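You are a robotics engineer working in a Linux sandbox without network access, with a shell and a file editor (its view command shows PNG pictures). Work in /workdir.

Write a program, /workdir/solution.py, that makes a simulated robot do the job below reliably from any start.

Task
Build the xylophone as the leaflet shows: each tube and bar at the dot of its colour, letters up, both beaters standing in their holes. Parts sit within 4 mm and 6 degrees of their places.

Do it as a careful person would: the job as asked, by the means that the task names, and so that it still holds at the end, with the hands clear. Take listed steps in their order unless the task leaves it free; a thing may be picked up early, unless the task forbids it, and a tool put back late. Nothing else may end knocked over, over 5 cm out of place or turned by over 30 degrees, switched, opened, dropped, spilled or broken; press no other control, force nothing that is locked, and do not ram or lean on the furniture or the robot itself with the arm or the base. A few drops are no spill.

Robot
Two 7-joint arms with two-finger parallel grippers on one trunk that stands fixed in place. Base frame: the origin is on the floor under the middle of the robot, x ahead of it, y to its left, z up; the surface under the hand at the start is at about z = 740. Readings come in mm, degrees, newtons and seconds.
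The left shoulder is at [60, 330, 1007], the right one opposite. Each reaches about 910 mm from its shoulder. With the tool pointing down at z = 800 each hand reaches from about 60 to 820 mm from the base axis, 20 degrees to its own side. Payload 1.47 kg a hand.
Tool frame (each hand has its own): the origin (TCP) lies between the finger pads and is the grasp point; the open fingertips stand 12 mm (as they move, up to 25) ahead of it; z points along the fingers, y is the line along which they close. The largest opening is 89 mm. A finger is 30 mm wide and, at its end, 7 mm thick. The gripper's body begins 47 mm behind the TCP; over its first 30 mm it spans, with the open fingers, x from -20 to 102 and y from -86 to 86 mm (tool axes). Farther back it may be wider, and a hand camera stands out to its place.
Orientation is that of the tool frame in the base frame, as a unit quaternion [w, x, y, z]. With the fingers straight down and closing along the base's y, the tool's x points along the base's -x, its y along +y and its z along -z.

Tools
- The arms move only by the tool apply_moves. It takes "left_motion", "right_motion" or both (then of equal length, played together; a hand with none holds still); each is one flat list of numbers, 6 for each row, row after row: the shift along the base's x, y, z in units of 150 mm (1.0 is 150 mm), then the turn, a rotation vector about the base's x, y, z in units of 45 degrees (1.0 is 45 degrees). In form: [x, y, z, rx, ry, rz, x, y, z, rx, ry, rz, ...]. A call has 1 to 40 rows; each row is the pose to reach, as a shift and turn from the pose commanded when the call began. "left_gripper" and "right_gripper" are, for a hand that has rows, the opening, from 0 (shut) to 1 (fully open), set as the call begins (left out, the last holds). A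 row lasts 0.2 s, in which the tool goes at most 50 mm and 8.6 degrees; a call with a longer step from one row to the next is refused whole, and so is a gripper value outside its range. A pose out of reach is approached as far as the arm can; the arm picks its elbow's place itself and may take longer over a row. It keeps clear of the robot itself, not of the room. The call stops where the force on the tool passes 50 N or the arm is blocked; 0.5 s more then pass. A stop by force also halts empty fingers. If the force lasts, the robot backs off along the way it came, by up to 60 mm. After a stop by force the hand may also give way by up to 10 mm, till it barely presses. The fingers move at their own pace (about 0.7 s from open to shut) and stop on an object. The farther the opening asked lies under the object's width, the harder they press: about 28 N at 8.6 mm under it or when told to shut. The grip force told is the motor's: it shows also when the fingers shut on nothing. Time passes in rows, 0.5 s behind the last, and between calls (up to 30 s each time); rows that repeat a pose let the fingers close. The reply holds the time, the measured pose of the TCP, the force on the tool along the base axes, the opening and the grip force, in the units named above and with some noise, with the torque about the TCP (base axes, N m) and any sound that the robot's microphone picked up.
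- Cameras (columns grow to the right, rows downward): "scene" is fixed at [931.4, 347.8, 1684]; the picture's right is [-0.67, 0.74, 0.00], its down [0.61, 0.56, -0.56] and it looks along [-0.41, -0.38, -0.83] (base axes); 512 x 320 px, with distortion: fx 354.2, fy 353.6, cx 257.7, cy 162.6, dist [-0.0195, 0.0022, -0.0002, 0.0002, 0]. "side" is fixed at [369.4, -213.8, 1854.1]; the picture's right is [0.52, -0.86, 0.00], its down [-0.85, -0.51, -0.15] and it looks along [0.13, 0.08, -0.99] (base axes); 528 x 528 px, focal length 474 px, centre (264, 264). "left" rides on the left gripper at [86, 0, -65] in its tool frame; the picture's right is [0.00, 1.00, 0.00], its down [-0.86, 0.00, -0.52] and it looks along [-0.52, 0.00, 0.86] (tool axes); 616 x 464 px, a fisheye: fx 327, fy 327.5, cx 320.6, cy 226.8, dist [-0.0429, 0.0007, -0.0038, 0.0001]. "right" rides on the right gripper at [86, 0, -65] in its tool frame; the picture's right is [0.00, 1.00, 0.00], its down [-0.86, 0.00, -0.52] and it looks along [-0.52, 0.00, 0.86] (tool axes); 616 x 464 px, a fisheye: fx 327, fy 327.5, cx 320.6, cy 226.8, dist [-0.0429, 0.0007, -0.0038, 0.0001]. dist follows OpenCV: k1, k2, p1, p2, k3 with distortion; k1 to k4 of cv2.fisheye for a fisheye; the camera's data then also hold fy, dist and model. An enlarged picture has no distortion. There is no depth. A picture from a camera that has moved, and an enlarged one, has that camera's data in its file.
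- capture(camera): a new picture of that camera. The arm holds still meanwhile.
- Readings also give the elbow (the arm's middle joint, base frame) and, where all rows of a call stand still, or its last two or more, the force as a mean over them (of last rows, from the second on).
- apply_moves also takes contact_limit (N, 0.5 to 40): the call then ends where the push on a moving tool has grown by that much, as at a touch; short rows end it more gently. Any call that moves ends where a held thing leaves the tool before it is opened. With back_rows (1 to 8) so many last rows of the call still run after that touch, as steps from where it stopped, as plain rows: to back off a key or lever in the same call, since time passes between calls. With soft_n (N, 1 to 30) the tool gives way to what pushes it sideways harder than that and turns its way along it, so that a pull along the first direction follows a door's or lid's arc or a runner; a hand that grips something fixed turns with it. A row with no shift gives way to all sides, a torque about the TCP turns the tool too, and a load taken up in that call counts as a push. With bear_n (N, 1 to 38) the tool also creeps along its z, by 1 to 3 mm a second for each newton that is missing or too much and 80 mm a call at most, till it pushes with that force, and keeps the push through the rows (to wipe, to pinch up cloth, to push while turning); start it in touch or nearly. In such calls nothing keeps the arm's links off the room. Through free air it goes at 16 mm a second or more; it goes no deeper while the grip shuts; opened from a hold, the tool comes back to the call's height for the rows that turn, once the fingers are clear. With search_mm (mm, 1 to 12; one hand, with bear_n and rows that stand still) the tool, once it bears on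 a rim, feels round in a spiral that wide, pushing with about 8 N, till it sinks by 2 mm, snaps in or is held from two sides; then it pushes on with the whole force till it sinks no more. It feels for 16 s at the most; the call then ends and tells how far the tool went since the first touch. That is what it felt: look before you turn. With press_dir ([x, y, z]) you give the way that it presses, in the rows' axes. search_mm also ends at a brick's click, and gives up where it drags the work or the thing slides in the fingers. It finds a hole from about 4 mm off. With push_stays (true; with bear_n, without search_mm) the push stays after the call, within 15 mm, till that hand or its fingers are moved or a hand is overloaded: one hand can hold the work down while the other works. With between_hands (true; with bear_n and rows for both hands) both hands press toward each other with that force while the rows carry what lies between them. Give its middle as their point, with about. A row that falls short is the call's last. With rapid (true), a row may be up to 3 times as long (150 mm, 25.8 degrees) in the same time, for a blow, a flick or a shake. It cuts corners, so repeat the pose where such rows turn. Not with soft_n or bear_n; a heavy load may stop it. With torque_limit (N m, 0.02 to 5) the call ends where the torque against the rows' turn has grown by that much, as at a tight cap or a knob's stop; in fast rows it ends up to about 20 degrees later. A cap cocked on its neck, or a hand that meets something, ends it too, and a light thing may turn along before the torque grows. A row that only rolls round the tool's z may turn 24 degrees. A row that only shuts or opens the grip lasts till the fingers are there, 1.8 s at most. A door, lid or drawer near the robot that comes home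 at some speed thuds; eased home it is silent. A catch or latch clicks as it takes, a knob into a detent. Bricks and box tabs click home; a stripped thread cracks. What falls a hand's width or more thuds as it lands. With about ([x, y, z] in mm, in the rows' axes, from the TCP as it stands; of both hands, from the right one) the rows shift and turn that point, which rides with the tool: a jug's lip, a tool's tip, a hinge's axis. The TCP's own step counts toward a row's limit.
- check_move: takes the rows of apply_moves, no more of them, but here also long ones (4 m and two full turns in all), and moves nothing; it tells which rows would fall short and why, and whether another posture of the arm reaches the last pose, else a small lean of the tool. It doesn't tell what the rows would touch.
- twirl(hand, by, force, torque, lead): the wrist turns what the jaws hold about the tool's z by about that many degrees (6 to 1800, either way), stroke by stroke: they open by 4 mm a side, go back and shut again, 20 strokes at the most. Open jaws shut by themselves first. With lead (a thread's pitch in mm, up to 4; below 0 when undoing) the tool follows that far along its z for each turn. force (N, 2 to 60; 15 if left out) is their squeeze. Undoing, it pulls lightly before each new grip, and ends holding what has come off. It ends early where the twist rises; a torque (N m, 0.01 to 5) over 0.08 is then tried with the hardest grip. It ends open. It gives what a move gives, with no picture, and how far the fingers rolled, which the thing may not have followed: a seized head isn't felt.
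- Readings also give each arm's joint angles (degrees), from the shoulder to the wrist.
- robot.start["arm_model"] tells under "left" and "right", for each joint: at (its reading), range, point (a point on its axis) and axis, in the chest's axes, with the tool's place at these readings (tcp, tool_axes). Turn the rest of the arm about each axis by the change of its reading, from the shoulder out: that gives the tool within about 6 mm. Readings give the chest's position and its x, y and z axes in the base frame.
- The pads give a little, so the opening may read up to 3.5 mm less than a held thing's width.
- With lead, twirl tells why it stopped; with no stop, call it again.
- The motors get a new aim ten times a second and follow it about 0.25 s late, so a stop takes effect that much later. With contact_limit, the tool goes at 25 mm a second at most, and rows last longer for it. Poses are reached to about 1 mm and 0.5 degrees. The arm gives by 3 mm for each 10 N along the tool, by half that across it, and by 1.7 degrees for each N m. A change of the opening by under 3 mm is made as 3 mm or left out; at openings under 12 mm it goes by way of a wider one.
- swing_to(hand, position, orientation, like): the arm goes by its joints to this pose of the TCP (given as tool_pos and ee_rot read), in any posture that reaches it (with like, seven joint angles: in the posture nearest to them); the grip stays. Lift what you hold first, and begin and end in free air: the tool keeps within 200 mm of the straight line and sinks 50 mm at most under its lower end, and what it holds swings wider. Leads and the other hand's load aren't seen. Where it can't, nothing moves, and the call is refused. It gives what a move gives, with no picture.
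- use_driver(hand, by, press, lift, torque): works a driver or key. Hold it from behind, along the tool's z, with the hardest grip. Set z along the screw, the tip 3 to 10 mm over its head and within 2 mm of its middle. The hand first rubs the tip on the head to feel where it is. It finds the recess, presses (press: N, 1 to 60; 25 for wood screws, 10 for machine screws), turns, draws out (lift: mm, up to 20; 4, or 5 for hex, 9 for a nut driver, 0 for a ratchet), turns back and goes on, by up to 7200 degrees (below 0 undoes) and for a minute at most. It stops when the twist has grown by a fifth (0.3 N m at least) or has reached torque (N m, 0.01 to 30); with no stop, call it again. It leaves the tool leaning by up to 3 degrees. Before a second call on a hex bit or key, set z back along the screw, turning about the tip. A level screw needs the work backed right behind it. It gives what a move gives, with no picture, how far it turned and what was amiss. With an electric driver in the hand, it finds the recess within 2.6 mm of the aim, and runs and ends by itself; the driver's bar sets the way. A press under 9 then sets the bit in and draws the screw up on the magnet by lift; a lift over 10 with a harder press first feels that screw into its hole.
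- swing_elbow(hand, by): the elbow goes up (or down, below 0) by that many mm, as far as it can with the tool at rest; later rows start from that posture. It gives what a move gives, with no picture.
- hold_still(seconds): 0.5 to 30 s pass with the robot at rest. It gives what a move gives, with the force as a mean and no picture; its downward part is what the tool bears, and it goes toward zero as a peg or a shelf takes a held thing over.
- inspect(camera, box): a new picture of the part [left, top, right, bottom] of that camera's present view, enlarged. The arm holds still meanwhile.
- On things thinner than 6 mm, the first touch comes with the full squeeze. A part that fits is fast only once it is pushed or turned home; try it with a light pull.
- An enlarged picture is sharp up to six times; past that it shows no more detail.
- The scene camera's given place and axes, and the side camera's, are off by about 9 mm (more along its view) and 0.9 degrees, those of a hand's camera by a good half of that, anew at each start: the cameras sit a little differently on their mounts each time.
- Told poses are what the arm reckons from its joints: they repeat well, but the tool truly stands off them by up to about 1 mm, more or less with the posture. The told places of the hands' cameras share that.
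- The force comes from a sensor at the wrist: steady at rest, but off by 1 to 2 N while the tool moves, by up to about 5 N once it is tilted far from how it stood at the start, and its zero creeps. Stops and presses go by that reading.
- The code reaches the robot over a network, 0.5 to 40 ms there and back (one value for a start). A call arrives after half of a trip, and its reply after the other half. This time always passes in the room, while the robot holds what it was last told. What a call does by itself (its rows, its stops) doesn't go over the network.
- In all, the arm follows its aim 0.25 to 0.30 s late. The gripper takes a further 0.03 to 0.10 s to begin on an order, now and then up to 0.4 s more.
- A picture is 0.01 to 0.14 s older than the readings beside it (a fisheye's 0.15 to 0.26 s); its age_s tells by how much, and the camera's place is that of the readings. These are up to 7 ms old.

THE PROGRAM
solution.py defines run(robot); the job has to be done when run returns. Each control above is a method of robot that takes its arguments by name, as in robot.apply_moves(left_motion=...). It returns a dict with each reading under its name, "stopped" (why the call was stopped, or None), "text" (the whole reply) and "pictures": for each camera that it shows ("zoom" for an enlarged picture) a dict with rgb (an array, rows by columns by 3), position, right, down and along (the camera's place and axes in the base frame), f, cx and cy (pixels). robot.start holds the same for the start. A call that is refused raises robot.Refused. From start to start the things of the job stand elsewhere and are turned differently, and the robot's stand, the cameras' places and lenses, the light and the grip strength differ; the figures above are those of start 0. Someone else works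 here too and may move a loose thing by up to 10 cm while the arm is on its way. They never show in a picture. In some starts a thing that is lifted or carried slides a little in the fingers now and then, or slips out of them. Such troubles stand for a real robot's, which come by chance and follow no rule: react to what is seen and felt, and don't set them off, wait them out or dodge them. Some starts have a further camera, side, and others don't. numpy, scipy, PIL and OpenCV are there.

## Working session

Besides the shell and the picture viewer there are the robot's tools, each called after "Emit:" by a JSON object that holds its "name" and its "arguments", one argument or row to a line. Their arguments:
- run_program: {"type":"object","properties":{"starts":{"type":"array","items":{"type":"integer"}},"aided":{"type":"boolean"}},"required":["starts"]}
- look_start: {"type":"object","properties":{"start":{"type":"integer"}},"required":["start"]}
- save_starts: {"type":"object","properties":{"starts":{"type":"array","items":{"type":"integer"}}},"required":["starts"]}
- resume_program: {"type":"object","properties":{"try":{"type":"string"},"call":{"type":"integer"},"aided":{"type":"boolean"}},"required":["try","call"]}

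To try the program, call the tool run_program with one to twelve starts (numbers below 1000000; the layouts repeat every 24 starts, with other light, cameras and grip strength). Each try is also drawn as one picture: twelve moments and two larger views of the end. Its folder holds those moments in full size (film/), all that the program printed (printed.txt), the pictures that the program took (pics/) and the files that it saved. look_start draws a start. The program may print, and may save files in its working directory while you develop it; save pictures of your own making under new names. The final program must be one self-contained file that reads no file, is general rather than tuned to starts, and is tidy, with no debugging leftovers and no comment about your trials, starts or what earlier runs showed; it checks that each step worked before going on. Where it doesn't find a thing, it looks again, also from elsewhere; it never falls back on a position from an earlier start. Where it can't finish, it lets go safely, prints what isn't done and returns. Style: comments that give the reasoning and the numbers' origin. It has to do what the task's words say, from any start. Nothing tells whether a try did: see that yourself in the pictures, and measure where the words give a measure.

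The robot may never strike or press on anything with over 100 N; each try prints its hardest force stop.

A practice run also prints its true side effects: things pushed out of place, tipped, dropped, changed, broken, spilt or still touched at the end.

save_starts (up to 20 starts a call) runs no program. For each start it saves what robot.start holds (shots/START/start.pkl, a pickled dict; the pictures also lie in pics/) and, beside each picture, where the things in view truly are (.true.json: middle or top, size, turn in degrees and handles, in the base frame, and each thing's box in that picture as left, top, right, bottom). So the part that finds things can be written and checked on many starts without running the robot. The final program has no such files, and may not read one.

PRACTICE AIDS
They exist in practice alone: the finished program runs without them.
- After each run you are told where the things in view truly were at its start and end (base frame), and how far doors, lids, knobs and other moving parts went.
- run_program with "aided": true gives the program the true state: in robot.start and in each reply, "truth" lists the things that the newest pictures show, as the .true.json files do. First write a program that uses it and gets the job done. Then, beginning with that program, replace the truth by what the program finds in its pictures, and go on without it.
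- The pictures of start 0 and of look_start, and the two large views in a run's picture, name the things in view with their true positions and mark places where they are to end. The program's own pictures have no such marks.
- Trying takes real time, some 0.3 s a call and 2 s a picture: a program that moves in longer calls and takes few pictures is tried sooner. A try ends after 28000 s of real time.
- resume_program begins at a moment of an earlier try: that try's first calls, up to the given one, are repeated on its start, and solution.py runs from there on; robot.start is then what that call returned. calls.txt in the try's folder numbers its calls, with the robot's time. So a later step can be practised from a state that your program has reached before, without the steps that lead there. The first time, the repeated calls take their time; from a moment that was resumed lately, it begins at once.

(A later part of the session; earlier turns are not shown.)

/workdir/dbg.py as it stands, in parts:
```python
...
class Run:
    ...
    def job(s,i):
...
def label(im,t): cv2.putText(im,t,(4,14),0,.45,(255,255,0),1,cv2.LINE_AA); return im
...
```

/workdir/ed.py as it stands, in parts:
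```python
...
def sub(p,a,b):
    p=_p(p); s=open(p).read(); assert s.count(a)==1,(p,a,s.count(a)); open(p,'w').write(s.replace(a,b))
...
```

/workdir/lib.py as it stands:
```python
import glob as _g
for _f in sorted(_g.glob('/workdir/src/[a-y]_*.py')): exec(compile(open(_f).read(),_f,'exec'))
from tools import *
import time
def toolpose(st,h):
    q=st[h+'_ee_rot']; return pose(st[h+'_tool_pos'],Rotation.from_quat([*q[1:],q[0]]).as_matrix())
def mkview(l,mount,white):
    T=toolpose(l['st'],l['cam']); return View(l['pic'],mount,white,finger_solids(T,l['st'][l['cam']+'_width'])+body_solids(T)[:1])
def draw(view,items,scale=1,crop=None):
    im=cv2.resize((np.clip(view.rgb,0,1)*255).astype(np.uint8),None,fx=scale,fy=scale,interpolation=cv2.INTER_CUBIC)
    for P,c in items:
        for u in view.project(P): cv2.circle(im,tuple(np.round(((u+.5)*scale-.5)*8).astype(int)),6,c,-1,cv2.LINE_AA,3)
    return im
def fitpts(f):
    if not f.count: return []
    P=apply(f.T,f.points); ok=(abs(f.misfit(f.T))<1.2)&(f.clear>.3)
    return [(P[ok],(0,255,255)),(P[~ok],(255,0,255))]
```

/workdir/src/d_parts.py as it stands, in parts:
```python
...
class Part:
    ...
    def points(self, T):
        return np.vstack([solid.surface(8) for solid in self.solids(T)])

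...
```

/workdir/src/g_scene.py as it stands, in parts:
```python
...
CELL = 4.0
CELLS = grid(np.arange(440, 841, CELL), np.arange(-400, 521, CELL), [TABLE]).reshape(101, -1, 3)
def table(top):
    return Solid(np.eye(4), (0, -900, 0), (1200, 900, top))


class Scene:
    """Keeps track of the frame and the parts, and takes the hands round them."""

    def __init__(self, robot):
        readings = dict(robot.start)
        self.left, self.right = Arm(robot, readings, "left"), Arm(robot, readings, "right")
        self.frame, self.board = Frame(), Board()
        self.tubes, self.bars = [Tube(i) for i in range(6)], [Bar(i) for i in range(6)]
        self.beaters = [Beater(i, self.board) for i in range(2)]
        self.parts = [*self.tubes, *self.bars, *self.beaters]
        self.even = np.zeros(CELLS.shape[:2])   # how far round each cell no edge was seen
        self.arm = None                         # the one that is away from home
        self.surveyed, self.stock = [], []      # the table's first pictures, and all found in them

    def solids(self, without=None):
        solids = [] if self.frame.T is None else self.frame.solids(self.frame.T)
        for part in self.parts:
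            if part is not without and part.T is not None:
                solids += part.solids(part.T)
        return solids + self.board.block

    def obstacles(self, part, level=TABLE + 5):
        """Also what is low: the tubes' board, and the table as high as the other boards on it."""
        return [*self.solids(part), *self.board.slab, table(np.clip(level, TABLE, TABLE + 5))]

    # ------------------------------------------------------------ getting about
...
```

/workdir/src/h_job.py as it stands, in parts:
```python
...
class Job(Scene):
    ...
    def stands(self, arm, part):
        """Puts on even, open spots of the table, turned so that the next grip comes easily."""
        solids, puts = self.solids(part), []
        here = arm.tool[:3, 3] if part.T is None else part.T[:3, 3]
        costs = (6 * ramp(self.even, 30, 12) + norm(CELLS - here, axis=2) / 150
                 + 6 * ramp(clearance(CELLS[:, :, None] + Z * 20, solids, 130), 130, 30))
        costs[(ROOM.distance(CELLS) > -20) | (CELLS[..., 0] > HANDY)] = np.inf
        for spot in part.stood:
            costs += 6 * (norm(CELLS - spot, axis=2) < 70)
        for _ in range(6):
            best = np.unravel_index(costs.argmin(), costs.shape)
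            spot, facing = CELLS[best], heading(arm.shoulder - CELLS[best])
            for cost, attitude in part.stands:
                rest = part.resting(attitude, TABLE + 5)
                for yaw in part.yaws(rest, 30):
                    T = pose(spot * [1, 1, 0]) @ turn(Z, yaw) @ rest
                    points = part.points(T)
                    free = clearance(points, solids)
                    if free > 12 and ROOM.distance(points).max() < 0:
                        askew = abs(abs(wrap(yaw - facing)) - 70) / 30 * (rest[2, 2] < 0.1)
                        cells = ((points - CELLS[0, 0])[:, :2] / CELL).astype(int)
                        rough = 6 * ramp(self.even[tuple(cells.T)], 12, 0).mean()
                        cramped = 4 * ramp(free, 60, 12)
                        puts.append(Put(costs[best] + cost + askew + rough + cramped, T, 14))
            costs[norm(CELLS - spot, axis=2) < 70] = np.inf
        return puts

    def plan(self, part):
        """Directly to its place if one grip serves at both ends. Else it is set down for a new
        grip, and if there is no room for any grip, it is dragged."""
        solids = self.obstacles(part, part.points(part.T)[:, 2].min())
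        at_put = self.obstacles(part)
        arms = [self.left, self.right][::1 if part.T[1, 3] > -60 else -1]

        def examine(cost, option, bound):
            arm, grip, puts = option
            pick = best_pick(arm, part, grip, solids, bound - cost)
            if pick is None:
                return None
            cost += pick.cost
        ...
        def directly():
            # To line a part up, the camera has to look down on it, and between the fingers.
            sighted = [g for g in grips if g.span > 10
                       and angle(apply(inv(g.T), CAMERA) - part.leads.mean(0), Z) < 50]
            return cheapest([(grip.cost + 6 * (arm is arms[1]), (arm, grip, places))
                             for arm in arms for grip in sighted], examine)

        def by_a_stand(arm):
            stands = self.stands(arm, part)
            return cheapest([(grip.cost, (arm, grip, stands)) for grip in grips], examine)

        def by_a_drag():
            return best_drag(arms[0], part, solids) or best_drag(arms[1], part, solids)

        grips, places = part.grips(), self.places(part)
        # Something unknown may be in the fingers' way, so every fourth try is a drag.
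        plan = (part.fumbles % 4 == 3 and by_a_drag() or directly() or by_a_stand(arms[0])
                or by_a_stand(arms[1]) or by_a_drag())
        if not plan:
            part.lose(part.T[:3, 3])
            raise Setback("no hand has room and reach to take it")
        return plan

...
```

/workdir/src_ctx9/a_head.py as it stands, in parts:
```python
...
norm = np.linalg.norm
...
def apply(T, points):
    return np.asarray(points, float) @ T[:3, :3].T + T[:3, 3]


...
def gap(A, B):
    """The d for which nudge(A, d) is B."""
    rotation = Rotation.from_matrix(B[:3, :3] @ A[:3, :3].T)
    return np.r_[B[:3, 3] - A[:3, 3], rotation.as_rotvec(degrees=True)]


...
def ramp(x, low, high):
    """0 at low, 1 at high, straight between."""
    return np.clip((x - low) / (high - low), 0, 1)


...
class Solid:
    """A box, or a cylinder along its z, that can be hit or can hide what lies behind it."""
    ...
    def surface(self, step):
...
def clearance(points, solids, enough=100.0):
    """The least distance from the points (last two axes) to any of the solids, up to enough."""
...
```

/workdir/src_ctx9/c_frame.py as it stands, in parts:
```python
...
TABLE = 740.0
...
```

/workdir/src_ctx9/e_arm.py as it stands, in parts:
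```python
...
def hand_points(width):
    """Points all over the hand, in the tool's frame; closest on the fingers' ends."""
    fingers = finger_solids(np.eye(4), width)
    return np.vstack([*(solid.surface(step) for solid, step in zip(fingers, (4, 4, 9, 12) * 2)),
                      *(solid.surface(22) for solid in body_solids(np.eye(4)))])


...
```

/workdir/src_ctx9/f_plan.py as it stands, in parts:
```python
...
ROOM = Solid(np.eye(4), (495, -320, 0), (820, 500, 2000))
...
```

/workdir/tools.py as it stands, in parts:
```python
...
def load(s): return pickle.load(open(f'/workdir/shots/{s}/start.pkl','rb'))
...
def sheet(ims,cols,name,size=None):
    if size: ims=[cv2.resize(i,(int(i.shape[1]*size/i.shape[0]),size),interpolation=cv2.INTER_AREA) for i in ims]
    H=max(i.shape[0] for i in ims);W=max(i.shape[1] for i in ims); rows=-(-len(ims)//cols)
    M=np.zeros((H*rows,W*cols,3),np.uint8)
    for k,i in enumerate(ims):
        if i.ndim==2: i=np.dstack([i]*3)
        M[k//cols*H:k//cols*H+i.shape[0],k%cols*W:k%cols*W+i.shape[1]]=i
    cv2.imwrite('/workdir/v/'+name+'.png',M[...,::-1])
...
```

```bash
cd /workdir; sed -n 1,140p src/b_view.py; cat t47.py; cat t10.py
```

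```text
# ---------------------------------------------------------------- pictures

COLOURS = ("red", "orange", "yellow", "green", "blue", "purple")
# Middle and half-width of each paint's hue, and the saturation from which it begins to count
# and counts fully. Orange and yellow lie next to the wood, so they must be more saturated.
PAINT = {"red": (3, 15, 0.15, 0.35), "orange": (26, 13, 0.45, 0.62), "yellow": (51, 14, 0.22, 0.48),
         "green": (130, 40, 0.10, 0.25), "blue": (215, 20, 0.16, 0.32),
         "purple": (275, 28, 0.12, 0.28)}
# What an edge looks like on the way out: any change, brighter, much darker, or the paint ends.
ANY, BRIGHTER, STARK, PAINT_ENDS = range(4)


class View:
    """One picture of a hand camera, with the camera's corrected place."""

    def __init__(self, picture, mount, white, screens=()):
        axes = np.stack([picture["right"], picture["down"], picture["along"]], 1)
        self.told = pose(picture["position"], Rotation.from_matrix(axes).as_matrix())
        self.T = self.told @ nudge(np.eye(4), mount)
        self.eye = self.T[:3, 3]
        self.focal = np.array([picture["f"], picture.get("fy", picture["f"])])
        self.centre = np.array([picture["cx"], picture["cy"]])
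        self.fisheye = picture["dist"] if picture.get("model") == "fisheye" else None
        self.rgb = picture["rgb"].astype(np.float32) / 255 / np.float32(white)
        self.screens = list(screens)        # the own fingers, which hide a part of the picture
        smooth = cv2.GaussianBlur(self.rgb, (0, 0), 0.8)
        self.maps = {"rgb": self.rgb, "hsv": cv2.cvtColor(smooth, cv2.COLOR_RGB2HSV)}

    def project(self, points):
        c = (points - self.eye) @ self.T[:3, :3]
        side = np.hypot(c[..., 0], c[..., 1]) + 1e-9
        theta = np.arctan2(side, c[..., 2])
        if self.fisheye is None:
            radius = np.tan(np.minimum(theta, 1.4))
        else:
            radius = theta * np.polyval([*self.fisheye[::-1], 1], np.minimum(theta, 1.3) ** 2)
        return c[..., :2] * (radius / side)[..., None] * self.focal + self.centre

    def inside(self, uv, border=3):
        """In the picture, and in the circle that the fisheye lights (about 57 degrees)."""
        size = np.array(self.rgb.shape[1::-1])
        ok = ((uv > border) & (uv < size - 1 - border)).all(-1)
        if self.fisheye is not None:
            ok &= norm((uv - self.centre) / self.focal, axis=-1) < 0.96
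        return ok

    def sees(self, points, screens=()):
        return (self.inside(self.project(points))
                & ~hidden(self.eye, points, [*self.screens, *screens], 2.0))

    def map(self, name):
        """A picture that tells, from 0 to 1, how much each pixel looks like the named stuff."""
        if name not in self.maps:
            hue, saturation, value = cv2.split(self.map("hsv"))
            bright = value / np.percentile(value, 80)
            if name == "dark":      # grey or black, and darker than what lies round it
                against = value / (cv2.dilate(value, np.ones((61, 61))) + 0.02)
                result = ramp(against, 0.68, 0.45) * ramp(saturation * against, 0.20, 0.10)
            elif name == "uneven":  # near an edge; grain and noise stay below 0.05
                soft = np.sqrt(cv2.GaussianBlur(self.rgb, (0, 0), 1.5))
                spread = cv2.morphologyEx(soft, cv2.MORPH_GRADIENT, np.ones((5, 5)))
                result = ramp(spread.max(2), 0, 0.1)
            elif name == "wood":    # pale where the light is strong, unlike the dark floor
                result = (ramp(np.abs(hue - 38), 26, 16) * ramp(saturation, 0.06, 0.16)
                          * ramp(bright, 0.4, 0.65))
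                result = np.maximum(result, 0.7 * ramp(value, 0.90, 0.97))
            else:
                middle, width, low, high = PAINT[name]
                suits, glare = ramp(np.abs(wrap(hue - middle)), width, width / 2), 0
                if name == "yellow":    # glare turns this paint quite white
                    glare = 0.4 * ramp(value, 0.85, 0.95) * ramp(saturation, 0.3, 0.2)
                if name == "orange":    # and this one pale, but brighter than any wood
                    glare = 0.5 * suits * ramp(value, 0.8, 0.9) * ramp(bright, 1.25, 1.45)
                    # In the shade, wood reaches a saturation of 0.75 and the paint 0.85 and more.
                    # In the light, wood has a hue above 33 and the paint, however pale, below 31.
                    lit = ramp(bright, 0.65, 1.0)
                    saturation = saturation - 0.25 * (1 - lit) + 0.25 * lit * ramp(hue, 34, 26)
                result = suits * ramp(saturation, low, high) * ramp(bright, 0.08, 0.2)
                result = np.maximum(result, glare)
            self.maps[name] = result.astype(np.float32)
        return self.maps[name]

    def sample(self, name, uv):
        """The named map at pixels given as rows by columns by 2."""
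        return cv2.remap(self.map(name), uv.astype(np.float32), None, cv2.INTER_LINEAR)

    def share(self, name, points, screens=()):
        """The mean of a map over those of the points that are in sight (0 if none is)."""
        points = points[self.sees(points, screens)]
        return float(self.sample(name, self.project(points)[None]).mean()) if len(points) else 0.0


def white_of(rgb):
    """The camera's colour cast, taken from the grey table and the white leaflet."""
    pixels = rgb.reshape(-1, 3)[::7].astype(float)
    white = np.ones(3)
    for tolerance in (0.3, 0.15, 0.1):
        high, low = (pixels / white).max(1), (pixels / white).min(1)
        grey = pixels[(high > 60) & (high < 235) & (high - low < tolerance * high)]
        if len(grey) > 100:
            white = np.median(grey / grey.mean(1, keepdims=True), 0)
    return white


# A shape has edges, as seen from a given eye, and may have a paint. The edges are rows of:
# point, direction along the edge, direction outward, look.
Shape = namedtuple("Shape", "edges paint")


def line(a, b, outward, look, step=5.0):
    a, b = np.asarray(a, float), np.asarray(b, float)
    n = max(2, int(norm(b - a) / step))
    points = a + (b - a) * ((np.arange(n) + 0.5) / n)[:, None]
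    return np.hstack([points, np.tile([*unit(b - a), *outward, look], (n, 1))])


def arc(centre, radius, look, n, middle=0.0, span=360.0):
    a = np.radians(middle + span * ((np.arange(n) + 0.5) / n - 0.5))
    outward = np.stack([np.cos(a), np.sin(a), np.zeros(n)], 1)
    return np.hstack([centre + radius * outward, np.cross(Z, outward), outward,
                      np.full((n, 1), look)])


def flanks(eye, radius, z0, z1, look, step=3.0):
    """The two lines along which the eye sees a cylinder about the z axis end."""
    spread = np.degrees(np.arccos(radius / max(radius, norm(eye[:2]))))
    sides = [turn(Z, heading(eye) + s * spread)[:3, 0] for s in (1, -1)]
    return np.vstack([line(radius * n + Z * z0, radius * n + Z * z1, n, look, step) for n in sides])


def placed_edges(T, edges):
    turned = edges[:, 3:9].reshape(-1, 3) @ T[:3, :3].T
    return np.hstack([apply(T, edges[:, :3]), turned.reshape(-1, 6), edges[:, 9:]])


def match_edges(view, edges, paint, reach):
    """Looks across each model edge, reach pixels each way, for the step that suits it best.

    Returns the pixels found, the directions looked in, and how clear each step is (0 to 1).
from dbg import *
r=Run('025_start130'); J=r.job(28); p=J.tubes[2]; p.T=r.V[29]['parts'][2][0]
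pl=J.plan(p); a=pl.arm
print(pl.cost,pl.drag,pl.tool[:3,3].round(),azimuth(pl.tool),np.degrees(np.arctan2(pl.tool[2,0],-pl.tool[2,2])),a.forearm(pl.tool)[2:],a.strain(pl.tool))
for i in (27,28,29,30,31): T=r.V[i]['tool']; print(i,T[:3,3].round(),round(azimuth(T)),np.round(a.forearm(T)[2:]),a.strain(T))
sheet([label(draw(r.view(i),[]),str(i)) for i in (28,29,30)],3,'a')
# kinematic multi-step test: random falls, hugging walls half of the time
from t5 import *
import collections
def plot(J,p,txt):
    im=np.full((300,500,3),40,np.uint8)
    def px(P): return np.stack([250-P[:,1]*.5,(900-P[:,0])*.5],1).astype(int)
    for s in J.solids(p)+J.board.slab: cv2.polylines(im,[cv2.convexHull(px(s.surface(10)))],True,(200,200,200))
    for s in p.solids(p.T): cv2.polylines(im,[cv2.convexHull(px(s.surface(10)))],True,(255,80,0))
    cv2.putText(im,txt,(4,14),0,.45,(255,255,0)); return im
def settle(p,T):
    c=apply(T,p.middle)
    if isinstance(p,Bar):
        A=np.eye(4) if T[2,2]>0 else turn(Y,180); yaw=heading(T[:3,1])-90
    else:
        A=np.eye(4) if T[2,2]>.95 else p.attitudes[1]; yaw=heading(T[:3,2])
    return pose((*c[:2],0))@turn(Z,yaw)@p.resting(A,TABLE)
def onboard(J,p,T):
    return raised(T,15) if J.board.slab[0].distance(np.r_[p.points(T).mean(0)[:2],745])<0 else T
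def case(seed,kinds):
    rng=np.random.default_rng(seed)
    s=int(rng.integers(24)); J=setup(s); k={'t':rng.integers(0,6),'b':rng.integers(6,12),'m':rng.integers(12,14)}[kinds[rng.integers(len(kinds))]]
    for p in J.parts[:k]: p.T=J.frame.T@p.place; p.seated=True
    p=J.parts[k]; T0=p.T
    if T0 is None: return None
    hug=rng.random()<.5; wall=rng.random()<.5 or 5<k<12
    A=(p.attitudes[1] if rng.random()<.9 or k>11 else p.attitudes[2]) if p not in J.bars else [np.eye(4),np.eye(4),turn(Y,90),turn(Y,180)][rng.integers(4)]
    for _ in range(5000):
        xy=T0[:3,3]+(J.frame.T[:3,3]-T0[:3,3])*rng.uniform(0,1)+rng.normal(0,50,3)
        p.T=pose((*xy[:2],0))@turn(Z,rng.uniform(0,360))@p.resting(A,TABLE)
        p.T=onboard(J,p,p.T); P=p.points(p.T)
        if clearance(P,J.solids(p)+J.board.slab)>-.1 and P[:,0].min()>430 and P[:,0].max()<830 and (not hug or np.mean(np.sort((J.solids()[0] if wall else J.board.slab[0]).distance(P))[:len(P)//3])<14): return s,J,p
if __name__=='__main__':
  ims=[]; res=[]; t0=time.time(); seed=int(sys.argv[1])
  while time.time()-t0<float(sys.argv[3]) and len(ims)<9:
    seed+=1; c=case(seed,sys.argv[2])
    if not c: continue
    s,J,p=c; seq=''; t1=time.time()
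    for _ in range(7):
        keep=p.T
        try: pl=J.plan(p)
        except Setback: seq+='!'; p.T=keep; break
        if pl.grip and not pl.stands: seq+='P'; break
        if pl.grip:
            seq+='S'; T0=p.T; p.T=None; arm=pl.arm; arm.readings[arm.side+'_tool_pos']=pl.tool[:3,3]; arm.readings[arm.side+'_ee_rot']=kin.R2q(pl.tool[:3,:3])
            put=best_put(arm,pl.tool,p,pl.grip,pl.stands,J.obstacles(p)); p.T=onboard(J,p,settle(p,put.goal)) if put else T0; p.stood.append(apply(p.T,p.middle)); seq+='' if put else '?'
        else: seq+='D'; p.stood.append(apply(p.T,p.middle)); p.T=pose(pl.drag)@p.T
    res.append(seq)
    if seq[-1]!='P' or len(seq)>4: ims.append(plot(J,p,f'{seed} {p.name} {seq} z{p.T[2,2]:.1f}')); print(seed,p.name,seq,round(time.time()-t1),flush=True)
  print(collections.Counter(res))
  if ims: sheet(ims,3,'a'+sys.argv[2])
```

```bash
cd /workdir; export OMP_NUM_THREADS=1; cat > t51.py <<'E'
from dbg import *
def emap(J,p,pl,txt):
    k=4; e=np.clip(J.even/30,0,1); im=np.dstack([e*200+ (J.even>0)*40]*3).astype(np.uint8)[::-1,::-1]
    im=cv2.resize(im,None,fx=k,fy=k,interpolation=cv2.INTER_NEAREST).copy()
    def px(P): return np.stack([(520-P[:,1])/CELL*k+k/2,(840-P[:,0])/CELL*k+k/2],1).astype(int)
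    for s in J.solids(p)+J.board.slab: cv2.polylines(im,[cv2.convexHull(px(s.surface(10)))],True,(0,200,0))
    for s in p.solids(p.T): cv2.polylines(im,[cv2.convexHull(px(s.surface(10)))],True,(255,0,0))
    if pl:
        H=apply(pl.tool,hand_points(round(pl.opening)))
        for u in px(H[H[:,2]<TABLE+50]): cv2.circle(im,tuple(u),1,(255,200,0),-1)
    return label(im,txt)
if __name__=='__main__':
    r=Run('027_start140'); ims=[]
    for i in (20,21):
        J=r.job(i); p=J.tubes[0]; p.T=r.V[22]['parts'][0][0] if r.V[22]['parts'][0][0] is not None else r.V[21]['parts'][0][0]
        if i==21: p.missed.append(pl.tool)
        pl=J.plan(p); ims.append(emap(J,p,pl,str(i)))
    sheet(ims,2,'a')
E
python3 t51.py; grep -n "left" runs/027_start140/calls.txt | sed -n 45,110p | cut -c1-200; ls runs/027_start140/film
```

```text
00_0s.png
01_26s.png
02_68s.png
03_95s.png
04_132s.png
05_244s.png
06_338s.png
07_495s.png
08_632s.png
09_781s.png
10_1075s.png
11_1191s.png
```

View /workdir/v/a.png

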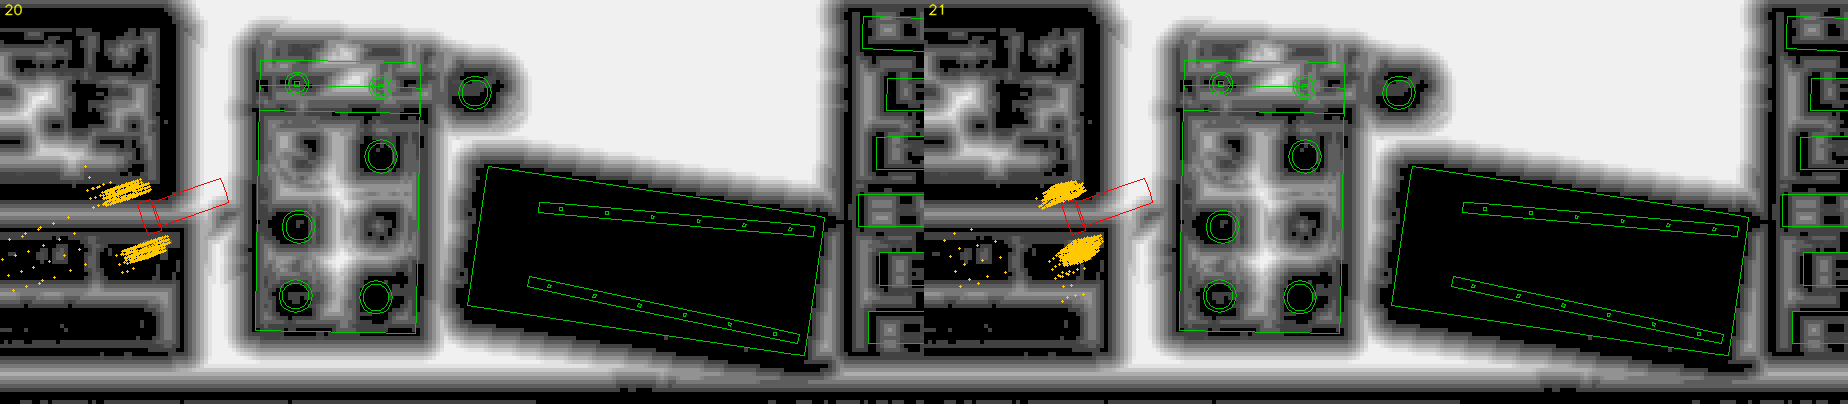

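```bash
cd /workdir; export OMP_NUM_THREADS=1; cp -r src src_ctx10; python3 - <<'E'
import json,glob,collections
D=collections.defaultdict(list)
for f in glob.glob('shots/*/pics/*.true.json')+glob.glob('shots/*/*.true.json'):
    j=json.load(open(f)); 
    L=j if isinstance(j,list) else j.get('things',j)
    for t in (L if isinstance(L,list) else [dict(name=k,**v) for k,v in L.items() if isinstance(v,dict)]):
        D[t.get('name')].append(t)
for k,v in D.items(): print(k,len(v),{a:b for a,b in v[0].items() if a not in('name','box')})
E
cat > t52.py <<'E'
from dbg import *
ims=[]
for d in sorted(glob.glob('runs/027_*'))+sorted(glob.glob('runs/025_*')):
    r=Run(os.path.basename(d)); 
    ids=[int(x) for x in dict.fromkeys(re.findall(r' spot v(\d+)',open(r.dir+'/log.txt').read().split('INSTALL')[0]))]
    J=r.job(max(ids)+3)
    known=J.stock+J.board.slab
    strange=(J.even==0)&(clearance(CELLS[:,:,None]+Z*20,known)>30)&(CELLS[...,0]>470)
    e=np.clip(J.even/30,0,1); im=np.dstack([e*200+(J.even>0)*40]*3).astype(np.uint8); im[strange]=(255,60,60)
    im=cv2.resize(im[::-1,::-1],None,fx=2,fy=2,interpolation=cv2.INTER_NEAREST).copy()
    ims.append(label(im,d[-3:]))
sheet(ims,4,'a')
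E
python3 t52.py
```

```text
xylophone frame 96 {'centre': [604.0, -9.0, 810.0], 'size': [340.0, 140.0, 140.0], 'yaw': 32.0, 'tilt': 0, 'foot_top_z': [740.0, 880.0]}
red resonator 96 {'centre': [635.0, 325.0, 788.0], 'size': [33.0, 33.0, 86.0], 'yaw': -90.0, 'tilt': 0, 'foot_top_z': [745.0, 831.0]}
red bar 96 {'centre': [572.0, -327.0, 760.0], 'size': [32.0, 190.0, 14.0], 'yaw': 178.0, 'tilt': 0, 'foot_top_z': [753.0, 767.0]}
orange resonator 96 {'centre': [498.0, 188.0, 778.0], 'size': [33.0, 33.0, 77.0], 'yaw': 134.0, 'tilt': 0, 'foot_top_z': [740.0, 817.0]}
orange bar 96 {'centre': [758.0, -268.0, 757.0], 'size': [32.0, 179.0, 14.0], 'yaw': 166.0, 'tilt': 6, 'foot_top_z': [741.0, 773.0]}
yellow resonator 96 {'centre': [620.0, 179.0, 774.0], 'size': [33.0, 33.0, 68.0], 'yaw': 104.0, 'tilt': 0, 'foot_top_z': [740.0, 808.0]}
yellow bar 96 {'centre': [456.0, -323.0, 760.0], 'size': [32.0, 169.0, 14.0], 'yaw': 178.0, 'tilt': 0, 'foot_top_z': [753.0, 767.0]}
green resonator 96 {'centre': [565.0, 325.0, 774.0], 'size': [33.0, 33.0, 57.0], 'yaw': -90.0, 'tilt': 0, 'foot_top_z': [745.0, 802.0]}
green bar 96 {'centre': [630.0, -329.0, 760.0], 'size': [32.0, 155.0, 14.0], 'yaw': 178.0, 'tilt': 0, 'foot_top_z': [753.0, 767.0]}
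blue resonator 96 {'centre': [495.0, 325.0, 771.0], 'size': [33.0, 33.0, 51.0], 'yaw': -90.0, 'tilt': 0, 'foot_top_z': [745.0, 796.0]}
blue bar 96 {'centre': [514.0, -325.0, 760.0], 'size': [32.0, 147.0, 14.0], 'yaw': 178.0, 'tilt': 0, 'foot_top_z': [753.0, 767.0]}
purple resonator 96 {'centre': [565.0, 245.0, 766.0], 'size': [33.0, 33.0, 43.0], 'yaw': -90.0, 'tilt': 0, 'foot_top_z': [745.0, 788.0]}
purple bar 96 {'centre': [683.0, -293.0, 759.0], 'size': [32.0, 134.0, 14.0], 'yaw': -176.0, 'tilt': 6, 'foot_top_z': [746.0, 773.0]}
xylophone beater 192 {'centre': [705.0, 325.0, 838.0], 'size': [24.0, 24.0, 185.0], 'yaw': -90.0, 'tilt': 0, 'foot_top_z': [745.0, 930.0]}
bar board 36 {'centre': [601.0, -328.0, 746.0], 'size': [210.0, 340.0, 13.0], 'yaw': -92.0, 'tilt': 0, 'foot_top_z': [740.0, 753.0]}
recorder middle joint 28 {'centre': [517.0, 505.0, 760.0], 'size': [170.0, 24.0, 24.0], 'yaw': -90.0, 'tilt': 4, 'foot_top_z': [747.0, 773.0]}
recorder head joint 8 {'centre': [530.0, 597.0, 763.0], 'size': [115.0, 30.0, 30.0], 'yaw': -90.0, 'tilt': 2, 'foot_top_z': [747.0, 779.0]}
tube board 20 {'centre': [595.0, 285.0, 762.0], 'size': [160.0, 270.0, 45.0], 'yaw': -90.0, 'tilt': 0, 'foot_top_z': [740.0, 785.0]}
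```

View /workdir/v/a.png

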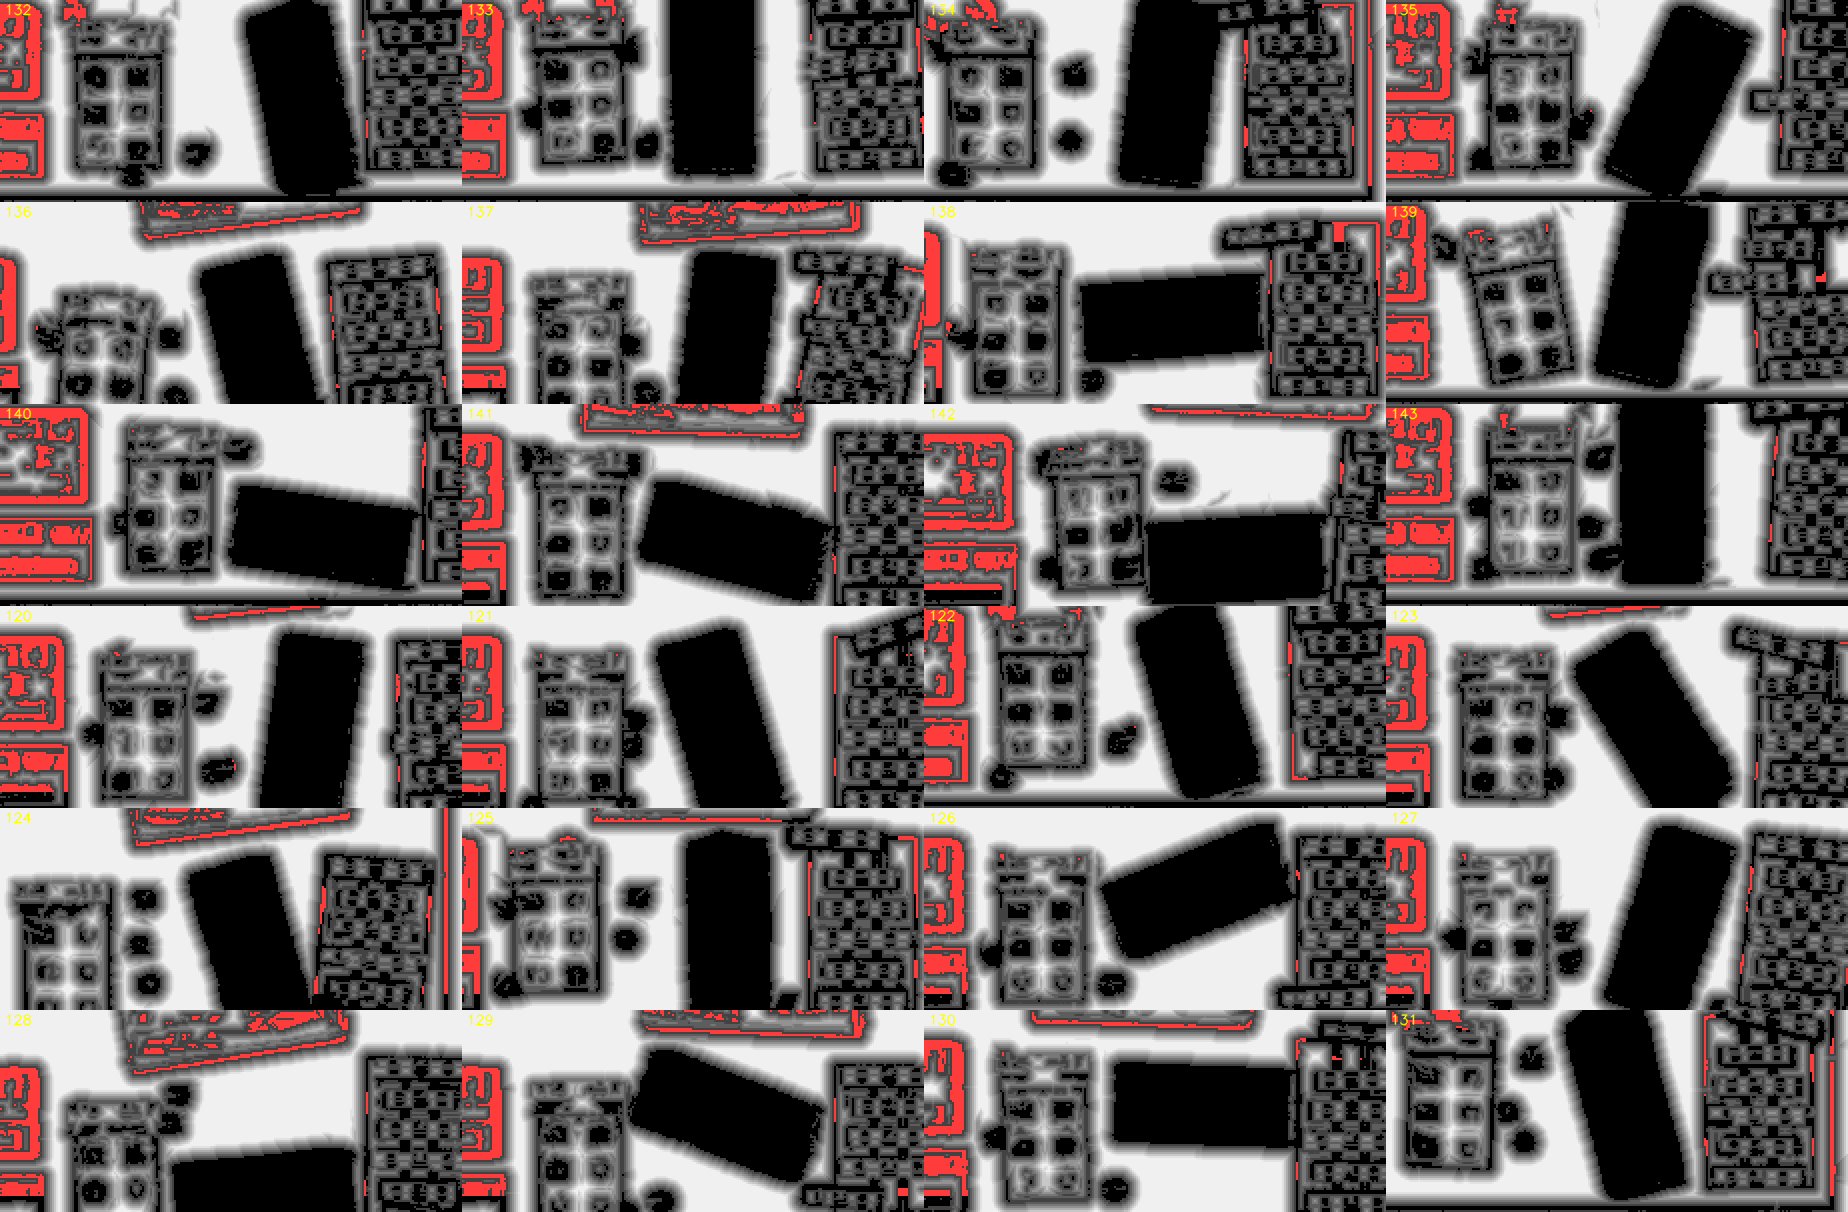

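```bash
cd /workdir; export OMP_NUM_THREADS=1; cat ed.py; cat dev_tail.py | head -120; cat build.py
```

```text
def _p(p): return '/workdir/'+p if '.' in p else f'/workdir/src/{p}.py'
def sub(p,a,b):
    p=_p(p); s=open(p).read(); assert s.count(a)==1,(p,a,s.count(a)); open(p,'w').write(s.replace(a,b))
def between(p,a,b,new):
    p=_p(p); s=open(p).read(); i=s.index(a); j=s.index(b,i) if b else len(s); open(p,'w').write(s[:i]+new+s[j:])


# ======================================================== development tracing
import pickle, time as _time, traceback, builtins
_L=[]; _V=[]; _F=[]; _J=[None]
def _n(*a):
    _L.append(' '.join(str(x) for x in a))
def _r(v,k=1): return '['+' '.join('%g'%(x+0) for x in np.round(np.asarray(v,float),k))+']'
def _wrap(cls,name,after=None,before=None):
    f=getattr(cls,name)
    def g(self,*a,**k):
        if before: before(self,*a,**k)
        r=f(self,*a,**k)
        if after: after(self,r,*a,**k)
        return r
    setattr(cls,name,g)
_calls=[0]; CAP=[1100,1000]
def _call(s,r,name,**k):
    _calls[0]+=1; R=s.readings
    if _calls[0]>CAP[0] or _time.process_time()>CAP[1]: raise RuntimeError('development cap')
    _n(f"  #{_calls[0]} {s.side[0]} {name[:5]} n{len(k.get(s.side+'_motion',[]))//6}",{a:(round(b,2) if isinstance(b,float) else b) for a,b in k.items() if 'motion' not in a and a not in('position','orientation','like','hand')} or '',R[s.side+'_tool_pos'],'F',R[s.side+'_wrist_force'],'w',s.width,'q',[int(x) for x in R[s.side+'_joint angles']],'t',R['time_s'],r or '')
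    if 'short' in R['text'] or 'thud' in R['text']: _n('   TEXT',[l for l in R['text'].split('\n') if 'short' in l or 'thud' in l])
_wrap(Arm,'call',_call)
class _Tap:
    def __init__(s,robot): s._r=robot; s.start=robot.start; s.Refused=robot.Refused; s.truth=None
    def __getattr__(s,k): return getattr(s._r,k)
    def capture(s,**k):
        r=s._r.capture(**k); _calls[0]+=1; s.truth=r.get('truth'); s.pic={a:b for a,b in r['pictures'][k['camera']].items() if a!='rgb'}; return r
    def inspect(s,**k):
        r=s._r.inspect(**k); _calls[0]+=1; s.pic={a:b for a,b in r['pictures']['zoom'].items() if a!='rgb'}; return r
def _look(s,v,*a):
    v.id=len(_V); _V.append(dict(side=s.side,pic=s.robot.pic,mount=s.mount,white=s.white,tool=s.tool,width=s.width,truth=s.robot.truth,call=_calls[0],frame=_J[0].frame.T,even=_J[0].even.astype(np.uint8),block=[(b.T,b.half) for b in _J[0].board.block],board=[(b.T,b.half) for b in _J[0].board.slab],parts=[(p.T,p.seated) for p in _J[0].parts],grip=getattr(_J[0],'grip',None) and tuple(_J[0].grip)))
    _n(f"  #{_calls[0]} VIEW {v.id}")
_wrap(Arm,'look',_look); _wrap(Arm,'enlarge',_look)
def _fit(s,r,view,shape,guess,*a,**k):
    _F.append((view.id,getattr(shape,'name',type(shape).__name__.lower()) if not isinstance(shape,Shape) else shape.edges.__name__.split('_')[0],s.T,s.support,s.count))
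_wrap(Fit,'__init__',_fit)
def _tr(part,T):
    t=_V[-1]['truth']
    if not t or T is None: return ''
    name=part.name.replace('tube','resonator') if 'beater' not in part.name else 'xylophone beater'
    c=apply(T,part.middle if 'beater' not in part.name else (0,0,-80.5)); q=[x for x in t if x['name']==name]
    if not q: return 'truth?'
    q=min(q,key=lambda x:norm(c-x['centre'])); return f"err{_r(c-q['centre'],0)} tilt{angle(T[:3,2],Z):.0f}/{q['tilt']}"
_wrap(Scene,'calibrate_camera',lambda s,r,arm:_n('CAL',arm.side,_r(arm.mount,2),'frame',_r(s.frame.T[:3,3]),round(heading(s.frame.T[:3,0]),1)))
_wrap(Scene,'spot',lambda s,r,v,part,c,rad,rests,*a,**k:_n(' SPOT' if len(rests)>6 else ' spot','v%d'%v.id,part.name,round(r[0],2),r[1] is not None and _r(r[1][:3,3],0),_tr(part,r[1])))
_wrap(Scene,'look_closely',lambda s,r,v,part:_n(' close','v%d'%v.id,round(r,2),part.T is not None and _r(part.T[:3,3],0),_tr(part,part.T)))
_old=[None,None]
_wrap(Scene,'follow_frame',lambda s,r,*a:_n(' frame',r,round(_F[-1][3],2),_F[-1][4],_r(gap(_old[0],s.frame.T),2)),lambda s,*a:_old.__setitem__(0,s.frame.T))
def _gd(T): return f"az{azimuth(T):.0f} tilt{np.degrees(np.arctan2(T[2,0],-T[2,2])):.0f} lean{np.degrees(np.arcsin(T[2,1])):.0f}"
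_wrap(Job,'pick',None,lambda s,part,r:_n(' PICK',round(r.cost,1),r.arm.side[0],_gd(r.tool),'open',round(r.opening),'STAGE' if r.stands else 'direct'))
_wrap(Job,'drag',None,lambda s,part,r:_n(' DRAG',round(r.cost,1),r.arm.side[0],_gd(r.tool),_r(r.drag,0)))
def _bs(v,part): 
    f=[f for f in _F if f[0]==v.id and f[1] in (part.name,'ball')]; return f"{f[0][3]:.2f}/{f[0][4]}"+(f" best{max(x[3] for x in f):.2f}" if len(f)>1 else '') if f else '-'
_wrap(Job,'measure_grip',lambda s,r,v,part:_n(' grip','v%d'%v.id,_bs(v,part),_r(gap(_old[0],s.grip.T)),_tr(part,s.arm.tool@s.grip.T)),lambda s,*a:_old.__setitem__(0,s.grip.T))
_wrap(Job,'steer',lambda s,r,*a,**k:k.get('step')==1.5 and _n(' peck','MISS' if r else 'in',_gd(s.arm.tool)))
_wrap(Job,'measure_tip',lambda s,r,v,part:_n(' tip','v%d'%(len(_V)-1),_r(gap(_old[0],s.grip.T)),'sup %.2f'%max(f[3] for f in _F if f[0]==len(_V)-1 and f[1]=='tip'),'socket %.2f'%_F[-1][3],_r(gap(_old[1],s.frame.T)[:2]),_tr(part,s.arm.tool@s.grip.T)),lambda s,*a:_old.__setitem__(slice(0,2),[s.grip.T,s.frame.T]))
_wrap(Job,'let_go',lambda s,r,part:_n(' let go',_r(part.T[:3,3],0),'tilt',round(angle(part.T[:3,2],Z))))
_wrap(Scene,'check',lambda s,r,v,part:_n(' CHECK' if part.seated else ' CHECK-NO','v%d'%v.id,part.name,round(_F[-1][3],2),_r(gap(s.frame.T@part.place,_F[-1][2])),_tr(part,_F[-1][2])))
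_wrap(Job,'install',None,lambda s,part:part.seated or _n('INSTALL',part.name,'call',_calls[0],'cpu',round(_time.process_time())))
_wrap(Job,'__init__',lambda s,r,*a:_J.__setitem__(0,s))
_wrap(Setback,'__init__',lambda s,r,*a:_n('SETBACK #%d'%_calls[0],*a))
def inject(chance,seed,most=2):
    """development only: lets the part fall somewhere on the way"""
    rng=np.random.default_rng(seed); go=Scene.go; carry=Scene.carry; state={'on':False}; count={}
    def carry2(s,goal,load=(),*a):
        key=sum(p.seated for p in s.parts)
        state['on']=bool(load) and norm(gap(s.arm.tool,goal)[:3])>90 and count.get(key,0)<most and rng.random()<(chance if key<12 else 2*chance)
        count[key]=count.get(key,0)+state['on']
        carry(s,goal,load,*a)
    def go2(s,*w,**k):
        if not state['on']: return go(s,*w,**k)
        state['on']=False; i=int(rng.integers(1,max(2,len(w)*0.6))); go(s,*w[:i],**k); s.arm.move(*w[i:i+3],opening=s.arm.width+10,**k); s.arm.set_fingers(0)
        _n('INJECT at',_r(s.arm.tool[:3,3],0)); raise Setback('injected drop')
    Scene.carry=carry2; Scene.go=go2
_run=run
def run(robot):
    try: DEV(_Tap(robot)) if 'DEV' in globals() else _run(_Tap(robot))
    except Exception: _n(traceback.format_exc()); print(traceback.format_exc()[-700:])
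    _n('END call',_calls[0],'cpu',round(_time.process_time()))
    open('log.txt','w').write('\n'.join(_L)+'\n'); pickle.dump((_V,_F),open('log.pkl','wb'))
_wrap(Scene,'note_board',lambda s,r:_n('BOARD',s.board.block and (_r(s.board.block[0].T[:2,3]),round(heading(s.board.block[0].T[:3,0]),1),round(_F[-1][3],2),_F[-1][4])))
import glob,sys
s=''.join(open(f).read() for f in sorted(glob.glob('/workdir/src/[a-y]_*.py')))
if 'final' not in sys.argv: s+=open('/workdir/dev_tail.py').read()
for a in sys.argv[1:]:
    if a.endswith('.py'): s+='\n'+open(a).read()
compile(s,'solution.py','exec'); open('/workdir/solution.py','w').write(s); print(len(s.split('\n')),'lines')
```

```bash
cd /workdir; export OMP_NUM_THREADS=1; python3 - <<'E'
from ed import *
sub('g_scene','''    return Solid(np.eye(4), (0, -900, 0), (1200, 900, top))

''','''    return Solid(np.eye(4), (0, -900, 0), (1200, 900, top))


def cell_of(points):
    """The index of the cell under each point, or of the nearest one."""
    index = np.round((points - CELLS[0, 0])[..., :2] / CELL).astype(int)
    return tuple(np.moveaxis(np.clip(index, 0, np.array(CELLS.shape[:2]) - 1), -1, 0))


class Clutter:
    """Other things on the table, as one solid: patches of edges away from all that is known.

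    A picture doesn't tell their height; the recorder's joints are the highest, at 39 mm.
    """

    low, high = np.array([0, -900, 0]), np.array([1200, 900, TABLE + 40])

    def __init__(self, even, known):
        strange = (even == 0) & (clearance(CELLS[:, :, None] + Z * 20, known) > 30)
        strange &= CELLS[..., 0] > ROOM.low[0] - 25         # not the table's own edge
        patches = cv2.morphologyEx(np.uint8(strange), cv2.MORPH_OPEN, np.ones((3, 3)))
        # Seen from several sides, a high thing's patch is smaller than the thing.
        self.away = CELL * cv2.distanceTransform(1 - patches, cv2.DIST_L2, 5) - 8

    def distance(self, points):
        return np.maximum(self.away[cell_of(points)], points[..., 2] - self.high[2])

''')
sub('h_job','''                        cells = ((points - CELLS[0, 0])[:, :2] / CELL).astype(int)
                        rough = 6 * ramp(self.even[tuple(cells.T)], 12, 0).mean()
''','''                        rough = 6 * ramp(self.even[cell_of(points)], 12, 0).mean()
''')
sub('h_job','''    def plan(self, part):
        """Directly to its place if one grip serves at both ends. Else it is set down for a new
        grip, and if there is no room for any grip, it is dragged."""
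        solids = self.obstacles(part, part.points(part.T)[:, 2].min())
        at_put''','''    def plan_among(self, part, solids):
        """Directly to its place if one grip serves at both ends. Else it is set down for a new
        grip, and if there is no room for any grip, it is dragged."""
        at_put''')
sub('h_job','''        plan = (part.fumbles % 4 == 3 and by_a_drag() or directly() or by_a_stand(arms[0])
                or by_a_stand(arms[1]) or by_a_drag())
        if not plan:
''','''        return (part.fumbles % 4 == 3 and by_a_drag() or directly() or by_a_stand(arms[0])
                or by_a_stand(arms[1]) or by_a_drag())

    def plan(self, part):
        """Keeps clear of clutter while that leads somewhere; it may be mere print or shade."""
        solids = self.obstacles(part, part.points(part.T)[:, 2].min())
        clutter = Clutter(self.even, self.stock + self.board.slab)
        plan = (len(part.stood) < 6 and self.plan_among(part, [*solids, clutter])
                or self.plan_among(part, solids))
        if not plan:
''')
E
python3 build.py; cat lib.py | head -40; cat > t53.py <<'E'
# initial plans with and without clutter
from dbg import *
for d in sorted(glob.glob('runs/027_*'))+sorted(glob.glob('runs/025_*')):
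    r=Run(os.path.basename(d)); 
    ids=[int(x) for x in dict.fromkeys(re.findall(r' spot v(\d+)',open(r.dir+'/log.txt').read().split('INSTALL')[0]))]
    J=r.job(max(ids)+3); out=[]; t0=time.time()
    for p in J.parts:
        if p.T is not None:
            s=J.obstacles(p,p.points(p.T)[:,2].min())
            a=J.plan_among(p,s); b=J.plan(p)
            if a is None or norm(gap(a.tool,b.tool))>.1 or a.opening!=b.opening: out.append((p.name,a and round(a.cost,1),round(b.cost,1),bool(b.stands)))
        p.T=J.frame.T@p.place; p.seated=True
    print(d[-3:],round(time.time()-t0),out,flush=True)
E
timeout 560 python3 t53.py
```

```text
2215 lines
import glob as _g
for _f in sorted(_g.glob('/workdir/src/[a-y]_*.py')): exec(compile(open(_f).read(),_f,'exec'))
from tools import *
import time
def toolpose(st,h):
    q=st[h+'_ee_rot']; return pose(st[h+'_tool_pos'],Rotation.from_quat([*q[1:],q[0]]).as_matrix())
def mkview(l,mount,white):
    T=toolpose(l['st'],l['cam']); return View(l['pic'],mount,white,finger_solids(T,l['st'][l['cam']+'_width'])+body_solids(T)[:1])
def draw(view,items,scale=1,crop=None):
    im=cv2.resize((np.clip(view.rgb,0,1)*255).astype(np.uint8),None,fx=scale,fy=scale,interpolation=cv2.INTER_CUBIC)
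    for P,c in items:
        for u in view.project(P): cv2.circle(im,tuple(np.round(((u+.5)*scale-.5)*8).astype(int)),6,c,-1,cv2.LINE_AA,3)
    return im
def fitpts(f):
    if not f.count: return []
    P=apply(f.T,f.points); ok=(abs(f.misfit(f.T))<1.2)&(f.clear>.3)
    return [(P[ok],(0,255,255)),(P[~ok],(255,0,255))]
132 21 []
133 22 []
134 12 []
135 10 []
136 10 []
137 8 []
138 10 [('purple bar', np.float64(3.9), np.float64(4.0), False)]
139 12 [('green tube', np.float64(2.7), np.float64(3.1), False), ('red bar', np.float64(2.9), np.float64(3.1), False)]
140 14 []
141 12 []
142 15 []
143 16 []
120 12 []
121 12 []
122 17 []
123 16 []
124 13 []
125 9 []
126 9 []
127 7 []
128 11 []
129 10 [('red bar', np.float64(3.8), np.float64(3.8), False), ('yellow bar', np.float64(4.0), np.float64(4.3), False)]
130 12 []
131 19 []
```

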